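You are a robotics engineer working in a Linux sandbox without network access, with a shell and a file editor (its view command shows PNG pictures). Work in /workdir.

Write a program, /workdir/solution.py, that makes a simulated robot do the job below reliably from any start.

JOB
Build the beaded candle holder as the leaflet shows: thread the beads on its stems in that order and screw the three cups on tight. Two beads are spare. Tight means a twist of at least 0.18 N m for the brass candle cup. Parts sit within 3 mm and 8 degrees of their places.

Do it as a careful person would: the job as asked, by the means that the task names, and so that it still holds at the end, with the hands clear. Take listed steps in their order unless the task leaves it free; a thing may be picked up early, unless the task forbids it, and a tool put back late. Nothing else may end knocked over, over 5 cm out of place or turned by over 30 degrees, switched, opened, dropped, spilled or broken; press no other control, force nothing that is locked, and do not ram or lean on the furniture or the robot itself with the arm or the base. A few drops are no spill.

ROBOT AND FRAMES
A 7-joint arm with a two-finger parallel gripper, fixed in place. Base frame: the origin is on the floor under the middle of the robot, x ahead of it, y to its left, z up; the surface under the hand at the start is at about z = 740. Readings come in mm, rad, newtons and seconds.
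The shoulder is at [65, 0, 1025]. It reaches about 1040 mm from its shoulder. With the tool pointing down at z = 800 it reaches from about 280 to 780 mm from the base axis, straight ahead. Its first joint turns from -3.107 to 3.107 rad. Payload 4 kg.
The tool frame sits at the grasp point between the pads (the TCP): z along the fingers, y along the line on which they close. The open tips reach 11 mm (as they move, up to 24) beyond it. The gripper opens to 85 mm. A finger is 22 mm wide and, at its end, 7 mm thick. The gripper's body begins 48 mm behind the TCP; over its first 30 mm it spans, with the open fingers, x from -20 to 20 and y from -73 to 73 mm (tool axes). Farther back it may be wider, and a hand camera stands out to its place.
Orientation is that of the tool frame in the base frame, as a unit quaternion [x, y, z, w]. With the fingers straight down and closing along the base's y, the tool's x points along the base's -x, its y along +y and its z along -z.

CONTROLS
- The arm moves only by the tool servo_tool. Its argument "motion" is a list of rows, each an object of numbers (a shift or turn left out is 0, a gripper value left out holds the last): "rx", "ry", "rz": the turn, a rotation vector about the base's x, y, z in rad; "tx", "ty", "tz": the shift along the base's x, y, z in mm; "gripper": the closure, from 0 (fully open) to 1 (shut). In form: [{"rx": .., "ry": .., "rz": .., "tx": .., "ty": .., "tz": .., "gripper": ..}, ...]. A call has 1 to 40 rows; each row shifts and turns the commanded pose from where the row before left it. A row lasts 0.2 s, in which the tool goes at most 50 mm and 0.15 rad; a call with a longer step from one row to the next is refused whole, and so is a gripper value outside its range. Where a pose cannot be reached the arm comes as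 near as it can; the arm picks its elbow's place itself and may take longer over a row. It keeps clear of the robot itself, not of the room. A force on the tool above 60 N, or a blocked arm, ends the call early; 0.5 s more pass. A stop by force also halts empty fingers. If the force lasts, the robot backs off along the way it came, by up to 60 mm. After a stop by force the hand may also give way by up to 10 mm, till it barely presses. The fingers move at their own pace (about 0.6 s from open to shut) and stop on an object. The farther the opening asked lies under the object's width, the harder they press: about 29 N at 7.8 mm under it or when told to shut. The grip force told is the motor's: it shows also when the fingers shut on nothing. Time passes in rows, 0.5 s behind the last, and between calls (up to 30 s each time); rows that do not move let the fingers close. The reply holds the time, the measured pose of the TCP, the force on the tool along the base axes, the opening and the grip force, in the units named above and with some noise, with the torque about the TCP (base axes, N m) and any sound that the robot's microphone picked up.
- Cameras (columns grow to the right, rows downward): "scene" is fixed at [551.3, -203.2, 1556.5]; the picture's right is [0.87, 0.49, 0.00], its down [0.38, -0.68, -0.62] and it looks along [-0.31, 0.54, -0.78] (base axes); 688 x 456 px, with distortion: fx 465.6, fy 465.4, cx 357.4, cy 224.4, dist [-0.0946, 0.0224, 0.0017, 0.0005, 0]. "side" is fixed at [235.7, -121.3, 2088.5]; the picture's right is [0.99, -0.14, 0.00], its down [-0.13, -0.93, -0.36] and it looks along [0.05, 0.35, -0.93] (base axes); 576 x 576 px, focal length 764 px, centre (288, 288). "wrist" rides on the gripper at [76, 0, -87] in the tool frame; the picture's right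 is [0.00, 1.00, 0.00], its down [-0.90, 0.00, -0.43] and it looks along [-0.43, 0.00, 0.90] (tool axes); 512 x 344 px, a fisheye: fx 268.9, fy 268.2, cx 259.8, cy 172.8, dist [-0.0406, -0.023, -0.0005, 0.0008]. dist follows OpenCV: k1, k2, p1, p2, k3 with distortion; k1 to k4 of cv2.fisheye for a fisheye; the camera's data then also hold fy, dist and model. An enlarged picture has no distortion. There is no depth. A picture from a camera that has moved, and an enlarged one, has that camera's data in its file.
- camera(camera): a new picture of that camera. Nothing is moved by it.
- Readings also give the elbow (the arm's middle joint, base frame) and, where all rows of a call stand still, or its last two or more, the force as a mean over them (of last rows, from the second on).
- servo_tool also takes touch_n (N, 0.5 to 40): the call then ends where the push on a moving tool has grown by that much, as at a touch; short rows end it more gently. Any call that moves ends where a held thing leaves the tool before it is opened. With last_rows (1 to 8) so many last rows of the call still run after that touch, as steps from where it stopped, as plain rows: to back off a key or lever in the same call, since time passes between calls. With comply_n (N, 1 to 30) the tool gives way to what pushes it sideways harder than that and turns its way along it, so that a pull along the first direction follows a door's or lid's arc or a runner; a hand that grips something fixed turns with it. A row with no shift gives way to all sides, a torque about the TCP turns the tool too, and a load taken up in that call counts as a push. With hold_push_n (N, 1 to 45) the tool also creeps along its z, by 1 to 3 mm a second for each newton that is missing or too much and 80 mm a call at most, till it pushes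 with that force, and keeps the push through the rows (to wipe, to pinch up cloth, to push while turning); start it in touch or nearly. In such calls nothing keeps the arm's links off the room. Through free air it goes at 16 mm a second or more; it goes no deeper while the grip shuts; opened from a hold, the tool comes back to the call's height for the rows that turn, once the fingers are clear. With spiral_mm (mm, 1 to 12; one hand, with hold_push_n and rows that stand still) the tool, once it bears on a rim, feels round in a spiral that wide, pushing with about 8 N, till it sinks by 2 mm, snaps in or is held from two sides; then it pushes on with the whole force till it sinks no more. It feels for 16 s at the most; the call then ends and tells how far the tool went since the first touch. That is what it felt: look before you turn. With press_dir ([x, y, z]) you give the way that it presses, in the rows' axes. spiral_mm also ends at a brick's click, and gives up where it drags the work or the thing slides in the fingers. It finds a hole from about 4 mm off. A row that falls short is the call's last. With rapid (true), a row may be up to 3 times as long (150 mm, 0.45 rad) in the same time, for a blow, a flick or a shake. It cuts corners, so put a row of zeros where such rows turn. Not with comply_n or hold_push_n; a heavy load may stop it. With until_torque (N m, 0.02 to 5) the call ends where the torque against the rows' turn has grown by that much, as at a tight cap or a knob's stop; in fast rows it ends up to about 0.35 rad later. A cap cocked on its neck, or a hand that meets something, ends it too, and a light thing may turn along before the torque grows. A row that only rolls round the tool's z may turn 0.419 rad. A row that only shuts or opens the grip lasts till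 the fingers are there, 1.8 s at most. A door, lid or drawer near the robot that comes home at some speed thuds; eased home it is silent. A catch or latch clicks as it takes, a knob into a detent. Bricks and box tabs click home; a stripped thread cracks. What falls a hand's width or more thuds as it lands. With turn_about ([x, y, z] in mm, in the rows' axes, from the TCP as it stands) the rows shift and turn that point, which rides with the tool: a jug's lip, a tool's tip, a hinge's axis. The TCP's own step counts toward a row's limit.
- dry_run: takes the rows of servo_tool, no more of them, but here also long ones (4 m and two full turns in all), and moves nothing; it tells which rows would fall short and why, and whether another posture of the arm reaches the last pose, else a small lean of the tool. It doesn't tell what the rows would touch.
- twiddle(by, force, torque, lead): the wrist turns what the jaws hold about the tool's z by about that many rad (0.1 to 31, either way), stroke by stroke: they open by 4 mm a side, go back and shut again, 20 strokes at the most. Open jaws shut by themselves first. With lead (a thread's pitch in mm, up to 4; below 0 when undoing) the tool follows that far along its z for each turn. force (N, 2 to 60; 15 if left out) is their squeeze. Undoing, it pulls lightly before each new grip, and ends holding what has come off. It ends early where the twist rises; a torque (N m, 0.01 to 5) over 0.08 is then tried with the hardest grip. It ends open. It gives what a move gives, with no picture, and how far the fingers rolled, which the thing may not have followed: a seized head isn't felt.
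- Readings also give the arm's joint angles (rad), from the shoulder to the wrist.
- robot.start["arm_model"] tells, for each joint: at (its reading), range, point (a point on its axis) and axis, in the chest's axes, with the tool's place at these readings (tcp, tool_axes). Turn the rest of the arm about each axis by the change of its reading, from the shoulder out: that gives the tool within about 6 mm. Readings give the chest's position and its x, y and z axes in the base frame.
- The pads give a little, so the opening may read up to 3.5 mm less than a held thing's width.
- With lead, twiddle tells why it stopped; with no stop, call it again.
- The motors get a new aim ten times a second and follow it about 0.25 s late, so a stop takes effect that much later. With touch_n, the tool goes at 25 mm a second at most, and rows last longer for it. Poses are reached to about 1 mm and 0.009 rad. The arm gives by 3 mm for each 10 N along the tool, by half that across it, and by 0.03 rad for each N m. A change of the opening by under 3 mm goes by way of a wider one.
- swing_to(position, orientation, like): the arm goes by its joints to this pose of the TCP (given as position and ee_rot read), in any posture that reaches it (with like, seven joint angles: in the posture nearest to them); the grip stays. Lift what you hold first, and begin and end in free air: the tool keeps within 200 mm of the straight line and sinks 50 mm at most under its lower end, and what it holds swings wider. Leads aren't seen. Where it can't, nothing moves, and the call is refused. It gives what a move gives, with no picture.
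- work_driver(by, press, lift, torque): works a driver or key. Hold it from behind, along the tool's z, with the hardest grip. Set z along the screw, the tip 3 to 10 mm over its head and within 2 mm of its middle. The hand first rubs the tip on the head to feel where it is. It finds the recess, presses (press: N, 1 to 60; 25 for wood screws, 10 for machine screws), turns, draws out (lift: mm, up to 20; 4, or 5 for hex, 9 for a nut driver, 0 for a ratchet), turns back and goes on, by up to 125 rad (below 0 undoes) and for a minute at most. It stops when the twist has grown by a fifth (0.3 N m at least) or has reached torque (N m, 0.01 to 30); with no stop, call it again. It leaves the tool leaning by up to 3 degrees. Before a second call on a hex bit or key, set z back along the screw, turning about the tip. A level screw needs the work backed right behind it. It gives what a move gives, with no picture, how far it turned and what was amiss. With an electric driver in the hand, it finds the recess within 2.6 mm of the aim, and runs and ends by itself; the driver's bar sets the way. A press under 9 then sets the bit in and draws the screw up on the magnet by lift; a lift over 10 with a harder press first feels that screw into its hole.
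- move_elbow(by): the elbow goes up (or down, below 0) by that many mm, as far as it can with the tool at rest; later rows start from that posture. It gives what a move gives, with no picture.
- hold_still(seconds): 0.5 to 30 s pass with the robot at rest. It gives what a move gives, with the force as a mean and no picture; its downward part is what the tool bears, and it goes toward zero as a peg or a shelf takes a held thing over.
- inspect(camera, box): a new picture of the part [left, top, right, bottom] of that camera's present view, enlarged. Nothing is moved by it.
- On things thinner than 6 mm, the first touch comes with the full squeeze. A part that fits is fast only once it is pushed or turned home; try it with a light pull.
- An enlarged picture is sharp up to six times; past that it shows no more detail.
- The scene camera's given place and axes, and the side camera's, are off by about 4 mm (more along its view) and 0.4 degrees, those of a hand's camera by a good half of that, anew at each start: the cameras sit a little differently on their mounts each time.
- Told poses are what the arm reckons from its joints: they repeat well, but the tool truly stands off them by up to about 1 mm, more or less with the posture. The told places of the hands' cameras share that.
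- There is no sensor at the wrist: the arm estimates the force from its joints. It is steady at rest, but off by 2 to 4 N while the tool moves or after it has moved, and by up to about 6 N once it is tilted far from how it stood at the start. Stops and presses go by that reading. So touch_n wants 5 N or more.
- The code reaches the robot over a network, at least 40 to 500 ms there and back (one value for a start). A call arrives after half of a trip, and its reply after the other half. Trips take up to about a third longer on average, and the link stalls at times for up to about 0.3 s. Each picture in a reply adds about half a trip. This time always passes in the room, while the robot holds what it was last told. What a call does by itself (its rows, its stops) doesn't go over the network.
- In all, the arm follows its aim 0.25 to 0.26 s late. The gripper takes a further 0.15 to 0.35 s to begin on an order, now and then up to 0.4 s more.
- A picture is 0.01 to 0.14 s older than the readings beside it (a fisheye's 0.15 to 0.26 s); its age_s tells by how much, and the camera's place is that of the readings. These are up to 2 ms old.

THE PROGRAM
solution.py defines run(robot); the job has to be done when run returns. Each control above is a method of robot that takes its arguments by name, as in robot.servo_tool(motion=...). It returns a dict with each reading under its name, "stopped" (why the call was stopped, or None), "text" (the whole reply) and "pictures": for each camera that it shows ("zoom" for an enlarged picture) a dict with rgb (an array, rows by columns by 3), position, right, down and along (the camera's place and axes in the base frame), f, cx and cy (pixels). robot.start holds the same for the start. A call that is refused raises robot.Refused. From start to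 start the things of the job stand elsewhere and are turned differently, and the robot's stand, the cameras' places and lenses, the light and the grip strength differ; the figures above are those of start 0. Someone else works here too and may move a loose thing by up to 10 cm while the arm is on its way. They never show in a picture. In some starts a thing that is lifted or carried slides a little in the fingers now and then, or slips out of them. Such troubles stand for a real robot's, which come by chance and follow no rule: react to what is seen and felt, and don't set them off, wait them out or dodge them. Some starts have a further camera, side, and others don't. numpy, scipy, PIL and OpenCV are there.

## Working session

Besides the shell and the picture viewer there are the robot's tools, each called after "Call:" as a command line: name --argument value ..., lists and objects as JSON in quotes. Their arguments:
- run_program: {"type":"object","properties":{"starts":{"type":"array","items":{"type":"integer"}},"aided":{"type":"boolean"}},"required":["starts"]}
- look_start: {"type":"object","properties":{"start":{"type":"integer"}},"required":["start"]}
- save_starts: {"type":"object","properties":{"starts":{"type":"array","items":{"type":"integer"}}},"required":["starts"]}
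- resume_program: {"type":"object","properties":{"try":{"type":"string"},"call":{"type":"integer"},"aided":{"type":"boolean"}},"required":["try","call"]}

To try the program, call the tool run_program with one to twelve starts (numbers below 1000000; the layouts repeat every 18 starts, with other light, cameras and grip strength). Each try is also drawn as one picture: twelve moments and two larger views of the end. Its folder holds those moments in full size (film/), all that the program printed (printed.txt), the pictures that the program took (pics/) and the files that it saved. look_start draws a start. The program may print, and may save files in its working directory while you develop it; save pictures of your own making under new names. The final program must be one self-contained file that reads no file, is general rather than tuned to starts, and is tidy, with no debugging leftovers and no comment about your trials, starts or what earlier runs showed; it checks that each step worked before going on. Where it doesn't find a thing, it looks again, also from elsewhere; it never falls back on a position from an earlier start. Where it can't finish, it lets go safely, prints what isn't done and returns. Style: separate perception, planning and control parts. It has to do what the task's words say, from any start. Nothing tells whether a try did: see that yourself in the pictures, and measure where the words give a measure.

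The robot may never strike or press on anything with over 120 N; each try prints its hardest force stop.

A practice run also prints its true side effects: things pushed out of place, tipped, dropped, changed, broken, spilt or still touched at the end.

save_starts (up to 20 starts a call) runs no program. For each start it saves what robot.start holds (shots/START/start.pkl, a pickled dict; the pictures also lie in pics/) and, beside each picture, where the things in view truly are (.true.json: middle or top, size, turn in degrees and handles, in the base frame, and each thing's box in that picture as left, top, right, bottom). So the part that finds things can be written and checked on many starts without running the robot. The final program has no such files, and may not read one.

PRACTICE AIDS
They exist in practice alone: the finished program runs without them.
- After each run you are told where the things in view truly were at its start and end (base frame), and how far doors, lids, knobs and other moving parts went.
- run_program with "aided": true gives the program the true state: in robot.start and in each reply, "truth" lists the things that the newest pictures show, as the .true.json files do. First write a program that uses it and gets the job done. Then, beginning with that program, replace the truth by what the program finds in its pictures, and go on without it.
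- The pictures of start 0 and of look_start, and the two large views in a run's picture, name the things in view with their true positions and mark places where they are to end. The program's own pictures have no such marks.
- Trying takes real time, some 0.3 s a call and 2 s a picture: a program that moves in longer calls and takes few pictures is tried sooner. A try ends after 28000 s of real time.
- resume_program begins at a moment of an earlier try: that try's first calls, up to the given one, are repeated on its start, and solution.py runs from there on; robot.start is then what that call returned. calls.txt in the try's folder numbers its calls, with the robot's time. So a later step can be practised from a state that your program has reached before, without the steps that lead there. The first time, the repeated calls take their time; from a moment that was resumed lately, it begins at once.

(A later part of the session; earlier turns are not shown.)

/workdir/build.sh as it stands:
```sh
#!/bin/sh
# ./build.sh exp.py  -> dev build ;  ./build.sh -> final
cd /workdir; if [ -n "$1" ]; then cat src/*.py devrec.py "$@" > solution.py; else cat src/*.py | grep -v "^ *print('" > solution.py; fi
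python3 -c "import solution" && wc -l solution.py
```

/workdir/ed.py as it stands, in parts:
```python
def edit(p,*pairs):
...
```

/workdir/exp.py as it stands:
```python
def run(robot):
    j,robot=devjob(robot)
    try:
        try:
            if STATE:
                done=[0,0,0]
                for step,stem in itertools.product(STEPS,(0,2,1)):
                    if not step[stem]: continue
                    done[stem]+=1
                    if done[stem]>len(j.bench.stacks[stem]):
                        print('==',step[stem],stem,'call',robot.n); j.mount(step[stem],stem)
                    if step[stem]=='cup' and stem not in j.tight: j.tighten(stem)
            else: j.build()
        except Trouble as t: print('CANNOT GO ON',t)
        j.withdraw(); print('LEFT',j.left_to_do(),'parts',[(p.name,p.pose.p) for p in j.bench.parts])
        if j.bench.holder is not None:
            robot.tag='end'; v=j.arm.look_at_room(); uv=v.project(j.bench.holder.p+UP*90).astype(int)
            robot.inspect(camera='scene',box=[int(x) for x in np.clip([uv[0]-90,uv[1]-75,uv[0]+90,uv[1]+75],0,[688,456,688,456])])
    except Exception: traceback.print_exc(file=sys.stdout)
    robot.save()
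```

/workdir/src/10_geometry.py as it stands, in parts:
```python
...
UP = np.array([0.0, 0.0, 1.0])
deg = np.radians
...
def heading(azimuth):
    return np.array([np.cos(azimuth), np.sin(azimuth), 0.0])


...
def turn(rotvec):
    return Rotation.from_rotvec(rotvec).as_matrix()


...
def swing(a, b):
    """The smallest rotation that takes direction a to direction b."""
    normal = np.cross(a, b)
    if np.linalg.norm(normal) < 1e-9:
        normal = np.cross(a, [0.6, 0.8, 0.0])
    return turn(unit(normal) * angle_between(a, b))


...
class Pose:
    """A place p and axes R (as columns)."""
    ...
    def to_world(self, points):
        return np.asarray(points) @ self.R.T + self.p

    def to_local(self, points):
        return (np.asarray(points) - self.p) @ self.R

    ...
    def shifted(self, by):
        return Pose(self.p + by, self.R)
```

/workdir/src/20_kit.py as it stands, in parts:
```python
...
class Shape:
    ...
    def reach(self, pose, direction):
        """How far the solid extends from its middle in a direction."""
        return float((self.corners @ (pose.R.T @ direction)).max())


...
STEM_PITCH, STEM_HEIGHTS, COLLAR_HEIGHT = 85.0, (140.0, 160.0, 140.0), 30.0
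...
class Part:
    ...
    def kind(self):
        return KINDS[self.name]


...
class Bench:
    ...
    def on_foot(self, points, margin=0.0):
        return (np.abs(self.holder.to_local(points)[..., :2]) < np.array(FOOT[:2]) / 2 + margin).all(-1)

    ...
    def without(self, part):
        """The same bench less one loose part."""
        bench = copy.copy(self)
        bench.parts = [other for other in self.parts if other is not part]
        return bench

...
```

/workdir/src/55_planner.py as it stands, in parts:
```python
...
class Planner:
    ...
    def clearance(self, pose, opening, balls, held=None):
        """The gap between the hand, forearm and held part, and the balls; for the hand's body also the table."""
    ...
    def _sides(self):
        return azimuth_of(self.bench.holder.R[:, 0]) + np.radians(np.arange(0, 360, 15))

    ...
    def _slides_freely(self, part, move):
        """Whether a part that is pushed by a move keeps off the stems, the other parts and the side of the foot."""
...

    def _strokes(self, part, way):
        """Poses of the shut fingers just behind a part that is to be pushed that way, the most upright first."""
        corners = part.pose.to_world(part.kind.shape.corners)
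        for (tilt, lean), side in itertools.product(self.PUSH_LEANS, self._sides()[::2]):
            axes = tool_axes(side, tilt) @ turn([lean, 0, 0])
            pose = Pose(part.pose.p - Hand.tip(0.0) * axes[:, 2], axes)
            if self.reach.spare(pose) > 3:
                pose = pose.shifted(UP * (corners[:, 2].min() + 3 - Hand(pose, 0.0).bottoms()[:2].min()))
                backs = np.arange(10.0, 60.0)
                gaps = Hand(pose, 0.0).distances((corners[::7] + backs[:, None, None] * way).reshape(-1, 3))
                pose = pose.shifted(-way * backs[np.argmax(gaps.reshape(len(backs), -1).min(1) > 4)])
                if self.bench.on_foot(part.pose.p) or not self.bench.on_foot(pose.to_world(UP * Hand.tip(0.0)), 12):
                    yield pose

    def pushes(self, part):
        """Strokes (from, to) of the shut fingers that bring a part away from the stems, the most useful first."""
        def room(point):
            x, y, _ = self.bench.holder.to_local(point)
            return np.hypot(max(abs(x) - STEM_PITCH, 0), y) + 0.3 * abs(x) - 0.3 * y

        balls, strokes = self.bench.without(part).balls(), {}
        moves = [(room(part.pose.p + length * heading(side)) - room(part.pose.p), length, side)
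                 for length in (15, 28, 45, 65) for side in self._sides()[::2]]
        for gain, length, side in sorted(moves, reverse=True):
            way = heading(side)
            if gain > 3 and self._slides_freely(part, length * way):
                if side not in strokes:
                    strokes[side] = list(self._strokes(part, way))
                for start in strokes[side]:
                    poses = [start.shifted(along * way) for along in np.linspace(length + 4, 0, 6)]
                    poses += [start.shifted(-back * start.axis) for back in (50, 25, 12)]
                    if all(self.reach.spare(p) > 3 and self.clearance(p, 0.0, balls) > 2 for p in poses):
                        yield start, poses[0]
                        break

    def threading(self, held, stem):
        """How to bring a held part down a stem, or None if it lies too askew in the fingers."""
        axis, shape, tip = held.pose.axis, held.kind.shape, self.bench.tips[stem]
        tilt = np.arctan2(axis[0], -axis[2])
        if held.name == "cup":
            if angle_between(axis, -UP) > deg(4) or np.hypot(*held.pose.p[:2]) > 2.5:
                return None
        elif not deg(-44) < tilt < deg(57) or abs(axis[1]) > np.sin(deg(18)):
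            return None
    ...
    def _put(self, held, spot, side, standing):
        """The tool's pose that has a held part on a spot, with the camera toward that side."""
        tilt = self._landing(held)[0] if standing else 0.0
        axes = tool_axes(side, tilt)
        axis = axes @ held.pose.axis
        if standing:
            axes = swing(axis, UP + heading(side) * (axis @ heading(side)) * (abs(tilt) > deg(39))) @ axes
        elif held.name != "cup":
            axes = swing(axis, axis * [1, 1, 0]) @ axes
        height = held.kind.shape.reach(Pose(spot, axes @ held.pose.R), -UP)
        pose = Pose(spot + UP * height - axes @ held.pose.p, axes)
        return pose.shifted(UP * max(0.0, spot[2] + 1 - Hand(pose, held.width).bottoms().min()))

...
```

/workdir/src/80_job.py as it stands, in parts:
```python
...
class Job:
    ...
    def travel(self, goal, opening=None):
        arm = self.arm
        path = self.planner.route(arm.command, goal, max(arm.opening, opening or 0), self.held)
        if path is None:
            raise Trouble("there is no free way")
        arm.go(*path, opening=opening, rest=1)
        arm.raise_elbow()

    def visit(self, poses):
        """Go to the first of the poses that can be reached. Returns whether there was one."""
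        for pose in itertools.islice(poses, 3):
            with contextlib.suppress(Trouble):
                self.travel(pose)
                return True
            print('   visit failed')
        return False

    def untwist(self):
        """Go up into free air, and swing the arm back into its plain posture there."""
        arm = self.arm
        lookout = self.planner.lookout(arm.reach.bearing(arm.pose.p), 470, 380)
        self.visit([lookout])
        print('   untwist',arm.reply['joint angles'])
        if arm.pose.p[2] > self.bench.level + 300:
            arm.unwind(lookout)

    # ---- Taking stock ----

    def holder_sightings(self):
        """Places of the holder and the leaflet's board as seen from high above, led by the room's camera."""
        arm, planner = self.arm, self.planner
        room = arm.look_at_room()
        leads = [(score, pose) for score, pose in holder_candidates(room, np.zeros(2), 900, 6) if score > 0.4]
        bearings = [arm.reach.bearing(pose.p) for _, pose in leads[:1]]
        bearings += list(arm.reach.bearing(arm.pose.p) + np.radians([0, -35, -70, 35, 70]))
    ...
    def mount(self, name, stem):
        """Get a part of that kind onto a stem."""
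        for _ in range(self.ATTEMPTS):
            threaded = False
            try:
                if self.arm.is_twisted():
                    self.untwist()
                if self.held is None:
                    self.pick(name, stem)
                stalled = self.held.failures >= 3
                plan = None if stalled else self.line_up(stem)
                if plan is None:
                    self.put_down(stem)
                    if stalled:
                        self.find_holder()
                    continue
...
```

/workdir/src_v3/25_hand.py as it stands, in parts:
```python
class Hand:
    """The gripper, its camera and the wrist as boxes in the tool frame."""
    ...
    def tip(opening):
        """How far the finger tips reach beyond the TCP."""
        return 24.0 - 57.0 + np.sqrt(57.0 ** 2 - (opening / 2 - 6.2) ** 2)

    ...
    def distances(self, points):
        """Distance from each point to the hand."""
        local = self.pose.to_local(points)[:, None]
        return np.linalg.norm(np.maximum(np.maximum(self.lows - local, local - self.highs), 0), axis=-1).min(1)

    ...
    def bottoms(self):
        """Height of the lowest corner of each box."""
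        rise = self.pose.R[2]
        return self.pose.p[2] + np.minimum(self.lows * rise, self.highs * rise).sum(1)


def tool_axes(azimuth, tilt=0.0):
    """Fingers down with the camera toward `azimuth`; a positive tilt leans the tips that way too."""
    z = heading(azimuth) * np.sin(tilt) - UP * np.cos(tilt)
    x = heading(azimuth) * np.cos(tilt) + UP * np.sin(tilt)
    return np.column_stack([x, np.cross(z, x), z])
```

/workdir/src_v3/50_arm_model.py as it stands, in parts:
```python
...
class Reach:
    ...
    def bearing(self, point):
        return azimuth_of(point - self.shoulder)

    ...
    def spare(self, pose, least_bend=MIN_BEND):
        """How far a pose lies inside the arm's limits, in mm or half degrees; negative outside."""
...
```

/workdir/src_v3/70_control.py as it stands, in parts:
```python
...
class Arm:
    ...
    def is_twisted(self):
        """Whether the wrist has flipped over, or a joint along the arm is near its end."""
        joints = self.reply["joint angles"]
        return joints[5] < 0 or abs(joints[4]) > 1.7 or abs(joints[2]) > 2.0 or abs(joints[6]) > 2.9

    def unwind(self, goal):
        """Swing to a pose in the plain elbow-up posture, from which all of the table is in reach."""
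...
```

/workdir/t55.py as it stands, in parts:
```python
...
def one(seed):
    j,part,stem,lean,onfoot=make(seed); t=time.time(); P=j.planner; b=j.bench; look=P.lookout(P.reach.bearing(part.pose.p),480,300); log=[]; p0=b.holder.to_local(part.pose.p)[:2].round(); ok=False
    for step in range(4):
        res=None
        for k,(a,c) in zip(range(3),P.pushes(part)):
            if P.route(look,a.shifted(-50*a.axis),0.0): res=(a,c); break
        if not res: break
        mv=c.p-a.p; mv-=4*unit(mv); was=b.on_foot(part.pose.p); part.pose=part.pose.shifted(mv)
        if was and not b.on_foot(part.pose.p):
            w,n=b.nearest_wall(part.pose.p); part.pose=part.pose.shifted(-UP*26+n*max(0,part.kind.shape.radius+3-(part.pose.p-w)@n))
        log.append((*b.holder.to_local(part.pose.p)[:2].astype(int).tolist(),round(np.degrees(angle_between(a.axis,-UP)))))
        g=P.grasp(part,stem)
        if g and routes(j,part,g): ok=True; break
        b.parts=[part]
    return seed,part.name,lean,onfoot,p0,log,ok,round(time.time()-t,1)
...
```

```bash
cd /workdir && python3 - <<'E'
from ed import edit
edit('src/80_job.py',
('''        """Go to the first of the poses that can be reached. Returns whether there was one."""
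''','''        """Go to the first of the poses that can be reached. Returns whether there was one."""
        self.untwist()
'''),
(("    def untwist(self):","    # ---- Taking stock"),'''    def untwist(self):
        """If the arm has wound itself up, go into free air and swing it back into its plain posture there."""
        arm = self.arm
        if arm.is_twisted():
            lookout = self.planner.lookout(arm.reach.bearing(arm.pose.p), 470, 380)
            with contextlib.suppress(Trouble):
                self.travel(lookout)
            print('   untwist',arm.reply['joint angles'])
            if arm.pose.p[2] > self.bench.level + 300:
                arm.unwind(lookout)

'''),
("""                if self.arm.is_twisted():
                    self.untwist()
""","""                self.untwist()
"""))
edit('src/55_planner.py',
("""            axes = swing(axis, axis * [1, 1, 0]) @ axes
""","""            level = swing(axis, axis * [1, 1, 0]) @ axes
            axes = level if abs(level[2, 1]) < np.sin(deg(20)) else axes
"""),
(("    def _strokes(self, part, way):","    def pushes("),'''    def _strokes(self, part, way):
        """Poses of the shut fingers just behind a part that is to be pushed that way, the most upright first."""
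        corners, backs = part.pose.to_world(part.kind.shape.corners), np.arange(60.0, 12.0, -1.5)
        sweep = corners[::3] + backs[:, None, None] * way
        for (tilt, lean), side in itertools.product(self.PUSH_LEANS, self._sides()[::2]):
            axes = tool_axes(side, tilt) @ turn([lean, 0, 0])
            pose = Pose(part.pose.p - Hand.tip(0.0) * axes[:, 2], axes)
            if self.reach.spare(pose) < 3:
                continue
            pose = pose.shifted(UP * (corners[:, 2].min() + 3 - Hand(pose, 0.0).bottoms()[:2].min()))
            hand = Hand(pose, 0.0)
            clear = list(itertools.takewhile(lambda points: hand.distances(points).min() > 4, sweep))
            if clear:
                pose = pose.shifted(corners[0] - clear[-1][0])
                if self.bench.on_foot(part.pose.p) or not self.bench.on_foot(pose.to_world(UP * Hand.tip(0.0)), 12):
                    yield pose

'''))
E
sed -i 's/S\[::2\]/S/' t55.py; time python3 t55.py
```

```text
389 black 0 True [ 52. -16.] [(84, -72, 48)] True 2.0
344 black 90 False [-98.  52.] [] False 3.3
303 blue 0 False [-77.  54.] [(-141, 53, 32)] True 4.0
136 blue 0 True [-31.   7.] [(-30, 21, 45)] False 20.5
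139 blue 0 True [-57.  29.] [] False 8.3
156 blue 0 True [46. -5.] [] False 9.5
161 blue 0 True [42. 16.] [] False 10.2
52 blue 90 False [-82.  53.] [(-147, 53, 20)] True 3.4
163 blue 90 False [-142.    1.] [(-141, -63, 35)] True 3.9
183 blue 90 False [-143.   46.] [(-142, 111, 42)] True 4.3
307 blue 90 False [-137.   57.] [(-159, 17, 42)] True 5.0
1 blue 90 True [-31.   8.] [(-30, 23, 42), (-23, 36, 45)] True 18.9
39 blue 90 True [-40.  18.] [(-39, 54, 45), (-104, 54, 25), (-119, 54, 20)] False 22.2
51 blue 90 True [-49.  11.] [(-63, 34, 45)] True 6.9
66 blue 90 True [42. -5.] [(42, -19, 25)] True 8.1
72 blue 90 True [-52.  31.] [(-79, 31, 20)] True 9.5
20 cup 0 True [40.  9.] [(40, 36, 45)] False 9.3
25 cup 0 True [-123.   30.] [(-155, -26, 32)] True 4.3
70 cup 0 True [47. 15.] [(61, 64, 45)] True 4.3
235 cup 0 True [-48.  20.] [(-48, 35, 48), (-63, 35, 20)] False 17.3
140 cup 52 False [-0. 61.] [(-65, 61, 25), (-130, 61, 25)] True 6.4
180 cup 52 False [69. 62.] [(97, 61, 20), (125, 61, 20), (190, 61, 20)] True 8.3
15 cup 52 True [41. 20.] [] False 4.2
80 cup 52 True [28. 27.] [] False 4.4
105 cup 52 True [-41. -25.] [] False 3.9
160 cup 52 True [49. 23.] [] False 3.7
5 cup 112 False [-78.  65.] [(-142, 64, 20)] True 2.7
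220 cup 112 False [-105.   64.] [(-170, 63, 20)] True 1.3
340 cup 112 False [27. 62.] [(-37, 62, 25)] True 4.5
120 cup 112 True [-47.   3.] [(-47, 31, 48)] False 8.1
275 cup 112 True [-30.  21.] [(-22, 33, 71), (-50, 33, 20)] False 17.3
315 cup 112 True [-125.   26.] [(-157, -30, 32)] True 2.4
33 orange 0 False [93. 52.] [(157, 51, 20)] True 0.8
18 orange 0 True [22. 25.] [] False 3.4
214 orange 0 True [58. 10.] [(58, 54, 45)] True 2.5
269 orange 0 True [-49.  -8.] [(-48, 20, 45), (-56, 33, 45)] False 14.1
13 orange 90 False [-21.  54.] [(-85, 54, 25), (-113, 54, 20), (-178, 54, 42)] True 4.1
69 orange 90 False [-70.  54.] [] False 4.7
124 orange 90 False [60. 52.] [] False 1.4
146 orange 90 True [-50.  21.] [] False 4.3
287 orange 90 True [-90.  29.] [] False 3.0
398 orange 90 True [19. 24.] [] False 3.6
167 red 0 False [-117.   50.] [] False 3.9
22 red 0 True [52. -7.] [(52, 21, 45)] False 20.3
26 red 0 True [16. 23.] [] False 9.4
377 red 0 True [77. 29.] [] False 6.2
96 red 90 False [-91.  54.] [(-155, 53, 20)] True 3.3
224 red 90 False [-133.   50.] [(-110, 88, 35)] True 5.2
16 red 90 True [-52.  21.] [(-59, 33, 45)] True 8.7
64 red 90 True [19. 33.] [] False 8.9
83 teal 0 False [-86.  66.] [(-150, 65, 32)] True 2.7
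177 teal 0 False [13. 55.] [] False 6.1
347 teal 0 False [-106.   69.] [(-129, 55, 25)] False 9.6
393 teal 0 False [-128.   55.] [(-172, 54, 42)] True 2.4
8 teal 0 True [-37. -11.] [(-59, 28, 48)] False 17.3
44 teal 0 True [-55.  30.] [] False 7.9
193 teal 90 False [-143.   13.] [(-142, 77, 35)] True 5.4
217 teal 90 False [115.  54.] [] False 4.4
308 teal 90 False [93. 53.] [] False 5.6
373 teal 90 False [-138.   34.] [] False 4.6
41 teal 90 True [-51.   2.] [(-51, 16, 42), (-58, 29, 45)] True 15.1
379 teal 90 True [-9. 35.] [] False 9.1
301 white 0 False [ 88. -54.] [(152, -54, 20)] True 3.7
387 white 0 False [-39.  65.] [(-104, 65, 25)] True 3.1
394 white 0 False [-67. -55.] [(-131, -54, 20)] True 3.3
112 white 0 True [-33. -17.] [(0, -73, 42)] True 3.4
203 white 0 True [ 40. -10.] [(62, 28, 45), (118, 61, 25)] True 8.6
223 white 0 True [-35.  25.] [(-35, 56, 45)] True 4.6
254 white 0 True [ 50. -21.] [(50, -86, 42)] True 1.3
98 white 90 True [57. 11.] [(64, 24, 42)] False 9.9
35 70
real	4m4.953s
user	7m50.449s
sys	0m0.207s
```

```bash
cd /workdir && ./build.sh exp4.py
```

```text
2354 solution.py
```

Call:
run_program --starts '[18,21,25,26,27,28,29,30]'

```text
start 18: the program ran to its end; ended at 1914 s after 882 calls; force stops 0; side effects: none; picture: runs/050_start18/film.png
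truly, at the start (base frame, mm): orange bicone bead middle [281.0, 344.0, 751.0], turned 22.0 degrees; white disc bead middle [232.0, 678.0, 750.0], turned 116.0 degrees; blue round bead middle [125.0, 379.0, 751.0], turned 150.0 degrees; teal wheel bead middle [-65.0, 660.0, 748.0], turned -27.0 degrees; red barrel bead middle [287.0, 253.0, 754.0], turned -98.0 degrees; black drum bead middle [54.0, 724.0, 755.0], turned 71.0 degrees; white disc bead middle [623.0, 233.0, 745.0], turned 174.0 degrees; red barrel bead middle [138.0, 439.0, 754.0], turned 135.0 degrees; teal wheel bead middle [576.0, 138.0, 748.0], turned 131.0 degrees; orange bicone bead middle [198.0, 396.0, 751.0], turned 176.0 degrees; blue round bead middle [179.0, 700.0, 756.0], turned -155.0 degrees; orange bicone bead middle [468.0, 473.0, 751.0], turned -136.0 degrees; white disc bead middle [386.0, 144.0, 745.0], turned -176.0 degrees; blue round bead middle [448.0, 254.0, 756.0], turned -29.0 degrees; teal wheel bead middle [470.0, 105.0, 748.0], turned -137.0 degrees; red barrel bead middle [246.0, 453.0, 754.0], turned -145.0 degrees
truly, at the end (base frame, mm): orange bicone bead middle [238.0, 569.0, 781.0], turned 21.0 degrees; white disc bead middle [358.0, 449.0, 798.0], turned 54.0 degrees; blue round bead middle [238.0, 569.0, 814.0], turned 123.0 degrees; teal wheel bead middle [297.0, 510.0, 836.0], turned -86.0 degrees; red barrel bead middle [237.0, 570.0, 856.0], turned -102.0 degrees; black drum bead middle [298.0, 509.0, 780.0], turned 28.0 degrees; white disc bead middle [298.0, 509.0, 795.0], turned 33.0 degrees; red barrel bead middle [297.0, 509.0, 814.0], turned 97.0 degrees; teal wheel bead middle [238.0, 570.0, 834.0], turned 163.0 degrees; orange bicone bead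 middle [358.0, 449.0, 781.0], turned 145.0 degrees; blue round bead middle [358.0, 449.0, 814.0], turned 170.0 degrees; orange bicone bead middle [297.0, 510.0, 855.0], turned -137.0 degrees; white disc bead middle [238.0, 570.0, 798.0], turned -166.0 degrees; blue round bead middle [297.0, 509.0, 878.0], turned 113.0 degrees; teal wheel bead middle [357.0, 449.0, 834.0], turned -106.0 degrees; red barrel bead middle [358.0, 449.0, 856.0], turned 173.0 degrees

start 21: the program ran to its end; ended at 2016 s after 1155 calls; force stops 0; side effects: none; picture: runs/050_start21/film.png
truly, at the start (base frame, mm): orange bicone bead middle [480.0, 211.0, 751.0], turned 18.0 degrees; white disc bead middle [682.0, 388.0, 745.0], turned -64.0 degrees; blue round bead middle [378.0, 663.0, 751.0], turned 83.0 degrees; teal wheel bead middle [425.0, 436.0, 748.0], turned 171.0 degrees; red barrel bead middle [656.0, 266.0, 754.0], turned -45.0 degrees; black drum bead middle [361.0, 375.0, 750.0], turned 69.0 degrees; white disc bead middle [368.0, 101.0, 745.0], turned -43.0 degrees; red barrel bead middle [494.0, 499.0, 754.0], turned 121.0 degrees; teal wheel bead middle [747.0, -16.0, 748.0], turned 135.0 degrees; orange bicone bead middle [388.0, 268.0, 751.0], turned -3.0 degrees; blue round bead middle [662.0, 689.0, 751.0], turned 26.0 degrees; orange bicone bead middle [648.0, 213.0, 751.0], turned -74.0 degrees; white disc bead middle [523.0, -22.0, 750.0], turned 76.0 degrees; blue round bead middle [661.0, 68.0, 751.0], turned 132.0 degrees; teal wheel bead middle [524.0, 155.0, 753.0], turned -24.0 degrees; red barrel bead middle [477.0, 99.0, 759.0], turned -76.0 degrees
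truly, at the end (base frame, mm): orange bicone bead middle [569.0, 265.0, 781.0], turned -3.0 degrees; white disc bead middle [570.0, 436.0, 798.0], turned -101.0 degrees; blue round bead middle [628.0, 240.0, 753.0], turned -12.0 degrees; teal wheel bead middle [570.0, 350.0, 836.0], turned 123.0 degrees; red barrel bead middle [570.0, 435.0, 856.0], turned 38.0 degrees; black drum bead middle [570.0, 350.0, 780.0], turned 28.0 degrees; white disc bead middle [570.0, 265.0, 798.0], turned -55.0 degrees; red barrel bead middle [570.0, 350.0, 814.0], turned 98.0 degrees; teal wheel bead middle [570.0, 435.0, 834.0], turned 135.0 degrees; orange bicone bead middle [570.0, 435.0, 781.0], turned -54.0 degrees; blue round bead middle [570.0, 265.0, 814.0], turned -22.0 degrees; orange bicone bead middle [649.0, 211.0, 751.0], turned -76.0 degrees; white disc bead middle [570.0, 350.0, 795.0], turned 15.0 degrees; blue round bead middle [570.0, 435.0, 814.0], turned 101.0 degrees; teal wheel bead middle [570.0, 265.0, 834.0], turned -39.0 degrees; red barrel bead middle [566.0, 322.0, 777.0], turned -52.0 degrees

start 25: the program ran to its end; ended at 2048 s after 1046 calls; force stops 0; side effects: none; picture: runs/050_start25/film.png
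truly, at the start (base frame, mm): orange bicone bead middle [554.0, 500.0, 751.0], turned 56.0 degrees; white disc bead middle [448.0, 634.0, 745.0], turned -120.0 degrees; blue round bead middle [48.0, 649.0, 751.0], turned -43.0 degrees; teal wheel bead middle [11.0, 777.0, 748.0], turned 100.0 degrees; red barrel bead middle [388.0, 414.0, 754.0], turned 10.0 degrees; black drum bead middle [88.0, 574.0, 750.0], turned -114.0 degrees; white disc bead middle [530.0, 138.0, 745.0], turned 49.0 degrees; red barrel bead middle [78.0, 722.0, 759.0], turned -131.0 degrees; teal wheel bead middle [348.0, 347.0, 748.0], turned -36.0 degrees; orange bicone bead middle [104.0, 779.0, 756.0], turned 4.0 degrees; blue round bead middle [254.0, 577.0, 751.0], turned 172.0 degrees; orange bicone bead middle [786.0, 326.0, 751.0], turned 61.0 degrees; white disc bead middle [478.0, 374.0, 750.0], turned -133.0 degrees; blue round bead middle [693.0, 402.0, 751.0], turned -7.0 degrees; teal wheel bead middle [603.0, 202.0, 751.0], turned 125.0 degrees; red barrel bead middle [318.0, 386.0, 754.0], turned 147.0 degrees
truly, at the end (base frame, mm): orange bicone bead middle [344.0, 605.0, 781.0], turned 53.0 degrees; white disc bead middle [403.0, 544.0, 795.0], turned -137.0 degrees; blue round bead middle [343.0, 605.0, 814.0], turned -87.0 degrees; teal wheel bead middle [404.0, 544.0, 836.0], turned 110.0 degrees; red barrel bead middle [464.0, 484.0, 856.0], turned -39.0 degrees; black drum bead middle [403.0, 544.0, 780.0], turned -161.0 degrees; white disc bead middle [343.0, 605.0, 798.0], turned 78.0 degrees; red barrel bead middle [403.0, 544.0, 814.0], turned -171.0 degrees; teal wheel bead middle [463.0, 484.0, 834.0], turned -100.0 degrees; orange bicone bead middle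 [463.0, 484.0, 781.0], turned -20.0 degrees; blue round bead middle [463.0, 484.0, 814.0], turned 147.0 degrees; orange bicone bead middle [403.0, 544.0, 855.0], turned 148.0 degrees; white disc bead middle [463.0, 484.0, 798.0], turned 140.0 degrees; blue round bead middle [404.0, 544.0, 878.0], turned 77.0 degrees; teal wheel bead middle [344.0, 604.0, 834.0], turned -174.0 degrees; red barrel bead middle [343.0, 604.0, 856.0], turned 129.0 degrees

start 26: the program ran to its end; ended at 1774 s after 920 calls; force stops 0; side effects: none; picture: runs/050_start26/film.png
truly, at the start (base frame, mm): orange bicone bead middle [472.0, 281.0, 756.0], turned 162.0 degrees; white disc bead middle [312.0, 394.0, 745.0], turned -15.0 degrees; blue round bead middle [227.0, 509.0, 751.0], turned 2.0 degrees; teal wheel bead middle [-33.0, 763.0, 748.0], turned 83.0 degrees; red barrel bead middle [410.0, 203.0, 754.0], turned 178.0 degrees; black drum bead middle [273.0, 759.0, 750.0], turned -36.0 degrees; white disc bead middle [725.0, 420.0, 745.0], turned 151.0 degrees; red barrel bead middle [257.0, 458.0, 754.0], turned 16.0 degrees; teal wheel bead middle [390.0, 340.0, 748.0], turned 115.0 degrees; orange bicone bead middle [224.0, 791.0, 751.0], turned -113.0 degrees; blue round bead middle [142.0, 474.0, 751.0], turned 38.0 degrees; orange bicone bead middle [503.0, 211.0, 756.0], turned 23.0 degrees; white disc bead middle [690.0, 182.0, 745.0], turned -128.0 degrees; blue round bead middle [281.0, 311.0, 751.0], turned 42.0 degrees; teal wheel bead middle [585.0, 457.0, 748.0], turned -37.0 degrees; red barrel bead middle [627.0, 254.0, 759.0], turned -62.0 degrees
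truly, at the end (base frame, mm): orange bicone bead middle [308.0, 570.0, 781.0], turned 173.0 degrees; white disc bead middle [368.0, 510.0, 795.0], turned 11.0 degrees; blue round bead middle [308.0, 570.0, 814.0], turned -33.0 degrees; teal wheel bead middle [428.0, 449.0, 834.0], turned 33.0 degrees; red barrel bead middle [367.0, 509.0, 814.0], turned -172.0 degrees; black drum bead middle [368.0, 509.0, 780.0], turned -64.0 degrees; white disc bead middle [428.0, 449.0, 798.0], turned 165.0 degrees; red barrel bead middle [308.0, 569.0, 856.0], turned 39.0 degrees; teal wheel bead middle [368.0, 509.0, 836.0], turned -169.0 degrees; orange bicone bead middle [368.0, 509.0, 855.0], turned -147.0 degrees; blue round bead middle [367.0, 509.0, 878.0], turned 166.0 degrees; orange bicone bead middle [428.0, 449.0, 781.0], turned 27.0 degrees; white disc bead middle [308.0, 570.0, 798.0], turned -103.0 degrees; blue round bead middle [428.0, 449.0, 814.0], turned 28.0 degrees; teal wheel bead middle [308.0, 569.0, 834.0], turned -38.0 degrees; red barrel bead middle [428.0, 449.0, 856.0], turned 15.0 degrees

start 27: the program ran to its end; ended at 1843 s after 929 calls; force stops 0; side effects: none; picture: runs/050_start27/film.png
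truly, at the start (base frame, mm): orange bicone bead middle [331.0, 250.0, 751.0], turned -38.0 degrees; white disc bead middle [329.0, 696.0, 745.0], turned -84.0 degrees; blue round bead middle [180.0, 476.0, 751.0], turned -135.0 degrees; teal wheel bead middle [109.0, 480.0, 748.0], turned 137.0 degrees; red barrel bead middle [236.0, 533.0, 754.0], turned 54.0 degrees; black drum bead middle [4.0, 601.0, 750.0], turned -160.0 degrees; white disc bead middle [561.0, 228.0, 750.0], turned 82.0 degrees; red barrel bead middle [288.0, 449.0, 754.0], turned 140.0 degrees; teal wheel bead middle [467.0, 530.0, 748.0], turned 74.0 degrees; orange bicone bead middle [151.0, 675.0, 756.0], turned -42.0 degrees; blue round bead middle [-33.0, 650.0, 751.0], turned -83.0 degrees; orange bicone bead middle [680.0, 166.0, 751.0], turned -165.0 degrees; white disc bead middle [432.0, 167.0, 745.0], turned -135.0 degrees; blue round bead middle [366.0, 386.0, 751.0], turned 76.0 degrees; teal wheel bead middle [710.0, 211.0, 748.0], turned -158.0 degrees; red barrel bead middle [555.0, 438.0, 759.0], turned -84.0 degrees
truly, at the end (base frame, mm): orange bicone bead middle [428.0, 449.0, 781.0], turned -30.0 degrees; white disc bead middle [369.0, 509.0, 795.0], turned -116.0 degrees; blue round bead middle [369.0, 509.0, 878.0], turned -96.0 degrees; teal wheel bead middle [428.0, 448.0, 834.0], turned 91.0 degrees; red barrel bead middle [427.0, 448.0, 856.0], turned 176.0 degrees; black drum bead middle [368.0, 509.0, 780.0], turned 146.0 degrees; white disc bead middle [309.0, 570.0, 798.0], turned 103.0 degrees; red barrel bead middle [309.0, 570.0, 856.0], turned 110.0 degrees; teal wheel bead middle [369.0, 509.0, 836.0], turned 55.0 degrees; orange bicone bead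 middle [369.0, 509.0, 855.0], turned -74.0 degrees; blue round bead middle [309.0, 570.0, 814.0], turned -149.0 degrees; orange bicone bead middle [309.0, 570.0, 781.0], turned -136.0 degrees; white disc bead middle [428.0, 448.0, 798.0], turned -89.0 degrees; blue round bead middle [428.0, 448.0, 814.0], turned 33.0 degrees; teal wheel bead middle [309.0, 570.0, 834.0], turned -129.0 degrees; red barrel bead middle [368.0, 509.0, 814.0], turned -78.0 degrees

start 28: the program ran to its end; ended at 1233 s after 653 calls; force stops 0; side effects: none; picture: runs/050_start28/film.png
truly, at the start (base frame, mm): orange bicone bead middle [597.0, 131.0, 751.0], turned 125.0 degrees; white disc bead middle [93.0, 763.0, 749.0], turned -120.0 degrees; blue round bead middle [359.0, 682.0, 751.0], turned 102.0 degrees; teal wheel bead middle [278.0, 687.0, 753.0], turned 43.0 degrees; red barrel bead middle [326.0, 263.0, 754.0], turned -81.0 degrees; black drum bead middle [-41.0, 652.0, 750.0], turned -74.0 degrees; white disc bead middle [734.0, 259.0, 745.0], turned -97.0 degrees; red barrel bead middle [319.0, 434.0, 754.0], turned -97.0 degrees; teal wheel bead middle [497.0, 153.0, 750.0], turned -180.0 degrees; orange bicone bead middle [178.0, 396.0, 751.0], turned 113.0 degrees; blue round bead middle [225.0, 439.0, 751.0], turned -36.0 degrees; orange bicone bead middle [383.0, 356.0, 751.0], turned 137.0 degrees; white disc bead middle [370.0, 230.0, 745.0], turned 148.0 degrees; blue round bead middle [539.0, 519.0, 751.0], turned 110.0 degrees; teal wheel bead middle [422.0, 597.0, 748.0], turned -20.0 degrees; red barrel bead middle [665.0, 365.0, 754.0], turned -123.0 degrees
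truly, at the end (base frame, mm): orange bicone bead middle [308.0, 569.0, 781.0], turned 152.0 degrees; white disc bead middle [368.0, 509.0, 795.0], turned 158.0 degrees; blue round bead middle [359.0, 682.0, 751.0], turned 102.0 degrees; teal wheel bead middle [428.0, 449.0, 834.0], turned -157.0 degrees; red barrel bead middle [402.0, 523.0, 777.0], turned -92.0 degrees; black drum bead middle [368.0, 509.0, 780.0], turned -132.0 degrees; white disc bead middle [308.0, 569.0, 798.0], turned -66.0 degrees; red barrel bead middle [308.0, 569.0, 856.0], turned -74.0 degrees; teal wheel bead middle [308.0, 569.0, 834.0], turned 169.0 degrees; orange bicone bead middle [428.0, 449.0, 781.0], turned 74.0 degrees; blue round bead middle [428.0, 449.0, 814.0], turned -103.0 degrees; orange bicone bead middle [383.0, 356.0, 751.0], turned 137.0 degrees; white disc bead middle [427.0, 449.0, 798.0], turned -170.0 degrees; blue round bead middle [308.0, 569.0, 814.0], turned 136.0 degrees; teal wheel bead middle [368.0, 509.0, 836.0], turned -34.0 degrees; red barrel bead middle [368.0, 509.0, 814.0], turned -98.0 degrees

start 29: the program ran to its end; ended at 1003 s after 559 calls; force stops 0; side effects: none; picture: runs/050_start29/film.png
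truly, at the start (base frame, mm): orange bicone bead middle [279.0, 238.0, 751.0], turned 163.0 degrees; white disc bead middle [212.0, 450.0, 745.0], turned 152.0 degrees; blue round bead middle [-27.0, 522.0, 751.0], turned -151.0 degrees; teal wheel bead middle [150.0, 409.0, 748.0], turned 90.0 degrees; red barrel bead middle [714.0, 161.0, 754.0], turned 54.0 degrees; black drum bead middle [235.0, 578.0, 755.0], turned -53.0 degrees; white disc bead middle [600.0, 367.0, 745.0], turned -72.0 degrees; red barrel bead middle [275.0, 652.0, 754.0], turned 152.0 degrees; teal wheel bead middle [521.0, 28.0, 748.0], turned -141.0 degrees; orange bicone bead middle [278.0, 835.0, 751.0], turned -171.0 degrees; blue round bead middle [336.0, 345.0, 751.0], turned 73.0 degrees; orange bicone bead middle [405.0, 298.0, 751.0], turned -113.0 degrees; white disc bead middle [354.0, 179.0, 745.0], turned 17.0 degrees; blue round bead middle [516.0, 295.0, 756.0], turned 177.0 degrees; teal wheel bead middle [329.0, 267.0, 748.0], turned -91.0 degrees; red barrel bead middle [566.0, 342.0, 751.0], turned 144.0 degrees
truly, at the end (base frame, mm): orange bicone bead middle [428.0, 378.0, 781.0], turned 129.0 degrees; white disc bead middle [308.0, 499.0, 798.0], turned 127.0 degrees; blue round bead middle [428.0, 378.0, 814.0], turned 144.0 degrees; teal wheel bead middle [368.0, 438.0, 836.0], turned -101.0 degrees; red barrel bead middle [338.0, 454.0, 780.0], turned 63.0 degrees; black drum bead middle [367.0, 438.0, 780.0], turned -87.0 degrees; white disc bead middle [368.0, 438.0, 795.0], turned -51.0 degrees; red barrel bead middle [307.0, 498.0, 856.0], turned 71.0 degrees; teal wheel bead middle [428.0, 378.0, 834.0], turned -97.0 degrees; orange bicone bead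 middle [278.0, 835.0, 751.0], turned -171.0 degrees; blue round bead middle [336.0, 345.0, 751.0], turned 73.0 degrees; orange bicone bead middle [308.0, 499.0, 781.0], turned -112.0 degrees; white disc bead middle [428.0, 378.0, 798.0], turned 81.0 degrees; blue round bead middle [307.0, 499.0, 814.0], turned -169.0 degrees; teal wheel bead middle [308.0, 498.0, 834.0], turned -91.0 degrees; red barrel bead middle [368.0, 438.0, 814.0], turned 17.0 degrees

start 30: the program ran to its end; ended at 2069 s after 874 calls; force stops 0; side effects: none; picture: runs/050_start30/film.png
truly, at the start (base frame, mm): orange bicone bead middle [394.0, 571.0, 751.0], turned -32.0 degrees; white disc bead middle [45.0, 506.0, 745.0], turned -114.0 degrees; blue round bead middle [282.0, 323.0, 751.0], turned 135.0 degrees; teal wheel bead middle [97.0, 405.0, 748.0], turned 129.0 degrees; red barrel bead middle [639.0, 88.0, 754.0], turned -160.0 degrees; black drum bead middle [174.0, 344.0, 750.0], turned 129.0 degrees; white disc bead middle [724.0, 276.0, 745.0], turned 78.0 degrees; red barrel bead middle [284.0, 574.0, 754.0], turned -41.0 degrees; teal wheel bead middle [580.0, 419.0, 748.0], turned 73.0 degrees; orange bicone bead middle [357.0, 612.0, 751.0], turned 135.0 degrees; blue round bead middle [314.0, 364.0, 751.0], turned 167.0 degrees; orange bicone bead middle [334.0, 141.0, 751.0], turned -125.0 degrees; white disc bead middle [614.0, 213.0, 750.0], turned -87.0 degrees; blue round bead middle [523.0, 110.0, 756.0], turned 96.0 degrees; teal wheel bead middle [596.0, 12.0, 748.0], turned -150.0 degrees; red barrel bead middle [476.0, 443.0, 754.0], turned -112.0 degrees
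truly, at the end (base frame, mm): orange bicone bead middle [369.0, 438.0, 855.0], turned -50.0 degrees; white disc bead middle [368.0, 439.0, 795.0], turned -168.0 degrees; blue round bead middle [428.0, 378.0, 814.0], turned 125.0 degrees; teal wheel bead middle [369.0, 438.0, 836.0], turned 75.0 degrees; red barrel bead middle [310.0, 500.0, 856.0], turned -130.0 degrees; black drum bead middle [368.0, 439.0, 780.0], turned 102.0 degrees; white disc bead middle [428.0, 378.0, 798.0], turned 74.0 degrees; red barrel bead middle [428.0, 378.0, 856.0], turned 83.0 degrees; teal wheel bead middle [428.0, 378.0, 834.0], turned 83.0 degrees; orange bicone bead middle [428.0, 378.0, 781.0], turned 87.0 degrees; blue round bead middle [369.0, 439.0, 878.0], turned 104.0 degrees; orange bicone bead middle [309.0, 500.0, 781.0], turned -111.0 degrees; white disc bead middle [309.0, 500.0, 798.0], turned -57.0 degrees; blue round bead middle [309.0, 499.0, 814.0], turned 122.0 degrees; teal wheel bead middle [310.0, 500.0, 834.0], turned -107.0 degrees; red barrel bead middle [368.0, 439.0, 814.0], turned -110.0 degrees
```

```bash
cd /workdir; for s in 18 21 25 26 27 28 29 30; do echo "=== $s drops $(grep -c DROP runs/050_start$s/log.txt)"; grep -h "push\|CANNOT\|TROUBLE\|Trace\|^LEFT\|untwist\|STUCK" runs/050_start$s/log.txt | grep -v "TROUBLE dropped" | cut -c1-130 | uniq -c; done
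```

```text
=== 18 drops 5
      1    untwist [0.721, 0.48, -0.796, 1.126, -2.801, -1.663, 2.88]
      1    untwist [0.759, 0.461, -0.731, 1.136, -2.84, -1.644, 2.901]
      1    untwist [0.599, 0.581, -1.147, 1.134, -2.611, -1.712, 2.726]
      1    untwist [0.696, 0.478, -0.796, 1.133, -2.8, -1.655, 2.869]
      2   TROUBLE the red part is no longer where it was
      1 LEFT [] parts [('pink', array([119.86, 779.68, 749.50])), ('green', array([101.49, 603.97, 753.00]))]
=== 21 drops 4
      1   TROUBLE the orange part is not clearly seen
      1   TROUBLE the orange part is no longer where it was
      1    untwist [0.016, 0.476, -0.773, 1.126, -2.813, -1.656, 2.887]
      1    untwist [-0.052, 0.483, -0.803, 1.126, -2.798, -1.662, 2.871]
      2   TROUBLE the white part is not clearly seen
      1   TROUBLE the white part is no longer where it was
      1    untwist [0.485, 0.405, -0.421, 1.145, 0.166, 1.616, -0.129]
      1   TROUBLE the white part is no longer where it was
      1    untwist [0.009, 0.483, -0.796, 1.124, -2.798, -1.662, 2.871]
      1    untwist [0.67, 0.38, 0.309, 1.157, -0.11, 1.621, 0.101]
      1    untwist [0.78, 0.372, 0.134, 1.157, -0.056, 1.613, 0.052]
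      1   TROUBLE the white part is no longer where it was
      1    untwist [0.014, 0.476, -0.773, 1.129, -2.817, -1.655, 2.887]
      1   TROUBLE the white part is no longer where it was
      1    untwist [0.051, 0.48, -0.785, 1.129, -2.806, -1.655, 2.878]
      1    untwist [-0.024, 0.49, -0.827, 1.124, -2.786, -1.667, 2.861]
      1    untwist [0.476, 0.405, -0.37, 1.136, 0.141, 1.621, -0.112]
      1   TROUBLE the white part is no longer where it was
      1    untwist [0.812, 0.377, 0.183, 1.154, -0.068, 1.616, 0.056]
      1   TROUBLE the white part is no longer where it was
      1    untwist [0.737, 0.389, 0.431, 1.157, -0.162, 1.63, 0.134]
      1    untwist [0.7, 0.38, 0.356, 1.161, -0.122, 1.618, 0.11]
      1    untwist [0.445, 0.389, -0.204, 1.143, 0.075, 1.614, -0.052]
      1    untwist [0.853, 0.387, 0.461, 1.162, -0.168, 1.623, 0.143]
      1    untwist [0.646, 0.384, -0.12, 1.145, 0.047, 1.614, -0.037]
      1    untwist [0.829, 0.38, 0.234, 1.152, -0.087, 1.618, 0.075]
      1    untwist [0.787, 0.379, 0.147, 1.147, -0.056, 1.621, 0.049]
      1   TROUBLE the white part is no longer where it was
      1    untwist [-0.002, 0.483, -0.813, 1.129, -2.794, -1.658, 2.873]
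      1    untwist [-0.068, 0.487, -0.833, 1.131, -2.786, -1.658, 2.864]
      1    untwist [0.478, 0.401, -0.37, 1.145, 0.145, 1.613, -0.115]
      1   TROUBLE the white part is no longer where it was
      1    untwist [0.019, 0.478, -0.78, 1.126, -2.81, -1.66, 2.875]
      1    untwist [1.021, 0.384, -0.188, 1.15, 0.07, 1.609, -0.054]
      1   TROUBLE no red part is in sight and within reach
      1 CANNOT GO ON no red part is in sight and within reach
      1 LEFT ['the left stem lacks: cup', 'the middle stem lacks: orange, blue, cup', 'the right stem lacks: red, cup'] parts [('pink', ar
=== 25 drops 5
      1   TROUBLE the orange part is no longer where it was
      1   TROUBLE the fingers find no room at the teal part
      1    untwist [1.093, 0.387, 0.368, 1.152, -0.138, 1.628, 0.12]
      6   TROUBLE the blue part is not clearly seen
      1    push blue [  2.91 -38.49  37.50] [ 59.76 -34.50   0.00] tilt 42 call 697
      1    pushed [ 0.46  0.18 -0.77] None
      1    untwist [1.555, 0.471, 0.969, 1.171, -0.386, 1.681, 0.328]
      1    untwist [1.335, 0.375, 0.047, 1.15, -0.017, 1.616, 0.016]
      1 LEFT [] parts [('green', array([195.66, 635.14, 753.00])), ('pink', array([173.02, 813.26, 749.50]))]
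=== 26 drops 5
      1   TROUBLE stopped in row 3: the held thing left the tool; the commanded pose is now the measured one
      1    untwist [1.428, 0.456, 0.915, 1.173, 2.784, -1.669, -2.84]
      1   TROUBLE the cup part is not clearly seen
      1    untwist [0.939, 0.398, -0.288, 1.136, 0.11, 1.62, -0.093]
      1    untwist [1.239, 0.375, 0.22, 1.161, -0.077, 1.609, 0.068]
      1    untwist [1.183, 0.374, 0.126, 1.157, -0.047, 1.611, 0.04]
      1    untwist [0.934, 0.393, -0.279, 1.145, 0.106, 1.613, -0.084]
      1    untwist [1.257, 0.375, 0.251, 1.159, -0.096, 1.614, 0.08]
      1   TROUBLE no cup part is in sight and within reach
      1 CANNOT GO ON no cup part is in sight and within reach
      1 LEFT ['the middle stem lacks: cup'] parts [('green', array([141.18, 575.77, 753.00])), ('pink', array([140.21, 754.78, 749.50])), 
=== 27 drops 5
      3   TROUBLE the cup part is not clearly seen
      1    untwist [1.147, 0.391, -0.241, 1.14, 0.094, 1.62, -0.075]
      1    push cup [-143.68  -65.48   20.59] [  0.00 -69.00   0.00] tilt 20 call 813
      1    pushed [1.56 0.76 0.90] None
      1    untwist [-0.206, 0.476, -0.77, 1.126, -2.817, -1.658, 2.882]
      1 LEFT [] parts [('pink', array([144.48, 759.12, 749.50])), ('green', array([140.39, 579.22, 753.00]))]
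=== 28 drops 4
      1    untwist [0.702, 0.422, -0.492, 1.133, 0.192, 1.632, -0.154]
      2   TROUBLE the stem missed the hole of the red part
      1   TROUBLE the red part keeps sliding in the fingers
      1    untwist [0.051, 0.422, -0.483, 1.133, 0.197, 1.63, -0.152]
      1    untwist [0.735, 0.415, -0.431, 1.134, 0.168, 1.627, -0.133]
      1    untwist [1.215, 0.38, 0.368, 1.162, -0.134, 1.616, 0.113]
      1    untwist [1.527, 0.466, 0.96, 1.176, 2.756, -1.674, -2.822]
      1   TROUBLE no red part is in sight and within reach
      1 CANNOT GO ON no red part is in sight and within reach
      1    untwist [1.187, 0.382, 0.325, 1.155, -0.117, 1.621, 0.098]
      1 LEFT ['the left stem lacks: cup', 'the middle stem lacks: orange, blue, cup', 'the right stem lacks: red, cup'] parts [('cup', arr
=== 29 drops 3
      1   TROUBLE the black part has slipped out
      1   TROUBLE the red part has slipped out
      1   TROUBLE no red part is in sight and within reach
      1 CANNOT GO ON no red part is in sight and within reach
      1 LEFT ['the left stem lacks: cup', 'the middle stem lacks: orange, blue, cup', 'the right stem lacks: red, cup'] parts [('cup', arr
=== 30 drops 5
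      1   TROUBLE the fingers missed the white part
      2   TROUBLE the white part is no longer where it was
      1    untwist [0.539, 0.485, -0.82, 1.127, 0.351, 1.662, -0.276]
      1    untwist [0.517, 0.494, -0.84, 1.126, 0.358, 1.665, -0.286]
      1    untwist [-0.124, 0.408, -0.41, 1.138, 0.155, 1.621, -0.127]
      1 LEFT [] parts [('pink', array([149.66, 689.15, 749.50])), ('green', array([145.57, 511.99, 753.00]))]
```

```bash
cd /workdir && cp -r src src_v4 && python3 - <<'E'
from ed import edit
edit('src/55_planner.py',
(("    def _strokes(self, part, way):","    def threading(self, held, stem):"),'''    def _strokes(self, part, way):
        """Poses of the shut fingers just behind a part that is to go that way: low down, else hooked over its top."""
        corners, backs = part.pose.to_world(part.kind.shape.corners), np.arange(45.0, 0.0, -1.5)
        sweep = corners[::3] + backs[:, None, None] * way
        heights = corners[:, 2].min() + 3, corners[:, 2].max() - 5
        for height, (tilt, lean), side in itertools.product(heights, self.PUSH_LEANS, self._sides()[::2]):
            axes = tool_axes(side, tilt) @ turn([lean, 0, 0])
            pose = Pose(part.pose.p - Hand.tip(0.0) * axes[:, 2], axes)
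            if self.reach.spare(pose) < 3:
                continue
            pose = pose.shifted(UP * (height - Hand(pose, 0.0).bottoms()[:2].min()))
            hand = Hand(pose, 0.0)
            clear = list(itertools.takewhile(lambda points: hand.distances(points).min() > 2.5, sweep))
            if 0 < len(clear) < len(sweep):
                pose = pose.shifted(corners[0] - clear[-1][0])
                if self.bench.on_foot(part.pose.p) or not self.bench.on_foot(pose.to_world(UP * Hand.tip(0.0)), 12):
                    yield pose

    def pushes(self, part):
        """Strokes (from, to) of the shut fingers that bring a part away from the stems, the most useful first."""
        def room(point):
            x, y, _ = self.bench.holder.to_local(point)
            return np.hypot(max(abs(x) - STEM_PITCH, 0), y) + 0.3 * abs(x) - 0.5 * np.clip(y, -40, 40)

        balls, strokes = self.bench.without(part).balls(), {}
        balls[balls[:, 3] > 12, 3] -= 3
        moves = [(room(part.pose.p + length * heading(side)) - room(part.pose.p), length, side)
                 for length in (15, 28, 45, 65) for side in self._sides()[::2]]
        for gain, length, side in sorted(moves, reverse=True):
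            way = heading(side)
            if gain > 3 and self._slides_freely(part, length * way):
                if side not in strokes:
                    strokes[side] = list(self._strokes(part, way))
                for start in strokes[side]:
                    poses = [start.shifted(along * way) for along in np.linspace(length + 3, 0, 6)]
                    poses += [start.shifted(-back * start.axis) for back in (50, 25, 12)]
                    if all(self.reach.spare(p) > 3 and self.clearance(p, 0.0, balls) > 1.5 for p in poses):
                        yield start, poses[0]
                        break

'''))
E
sed -i 's/log.append((\*b.holder/log.append(("H" if Hand(a,0.).bottoms()[:2].min()>740+26*was+4 else "",*b.holder/' t55.py; time python3 t55.py | grep -v "True [0-9.]*$"
```

```text
344 black 90 False [-98.  52.] [] False 4.6
140 cup 52 False [-0. 61.] [('H', -32, 116, 20), ('H', -87, 148, 20), ('H', -151, 148, 20), ('H', -215, 148, 20)] False 15.3
160 cup 52 True [49. 23.] [('H', 48, 86, 0), ('H', 80, 142, 0), ('H', 135, 174, 25)] False 17.4
18 orange 0 True [22. 25.] [] False 5.8
287 orange 90 True [-90.  29.] [] False 4.7
398 orange 90 True [19. 24.] [] False 5.2
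167 red 0 False [-117.   50.] [] False 6.0
377 red 0 True [77. 29.] [] False 9.7
64 red 90 True [19. 33.] [] False 12.8
177 teal 0 False [13. 55.] [] False 8.0
44 teal 0 True [-55.  30.] [('H', -67, 37, 45)] False 20.3
59 70
real	3m38.089s
user	7m5.190s
sys	0m0.285s
```

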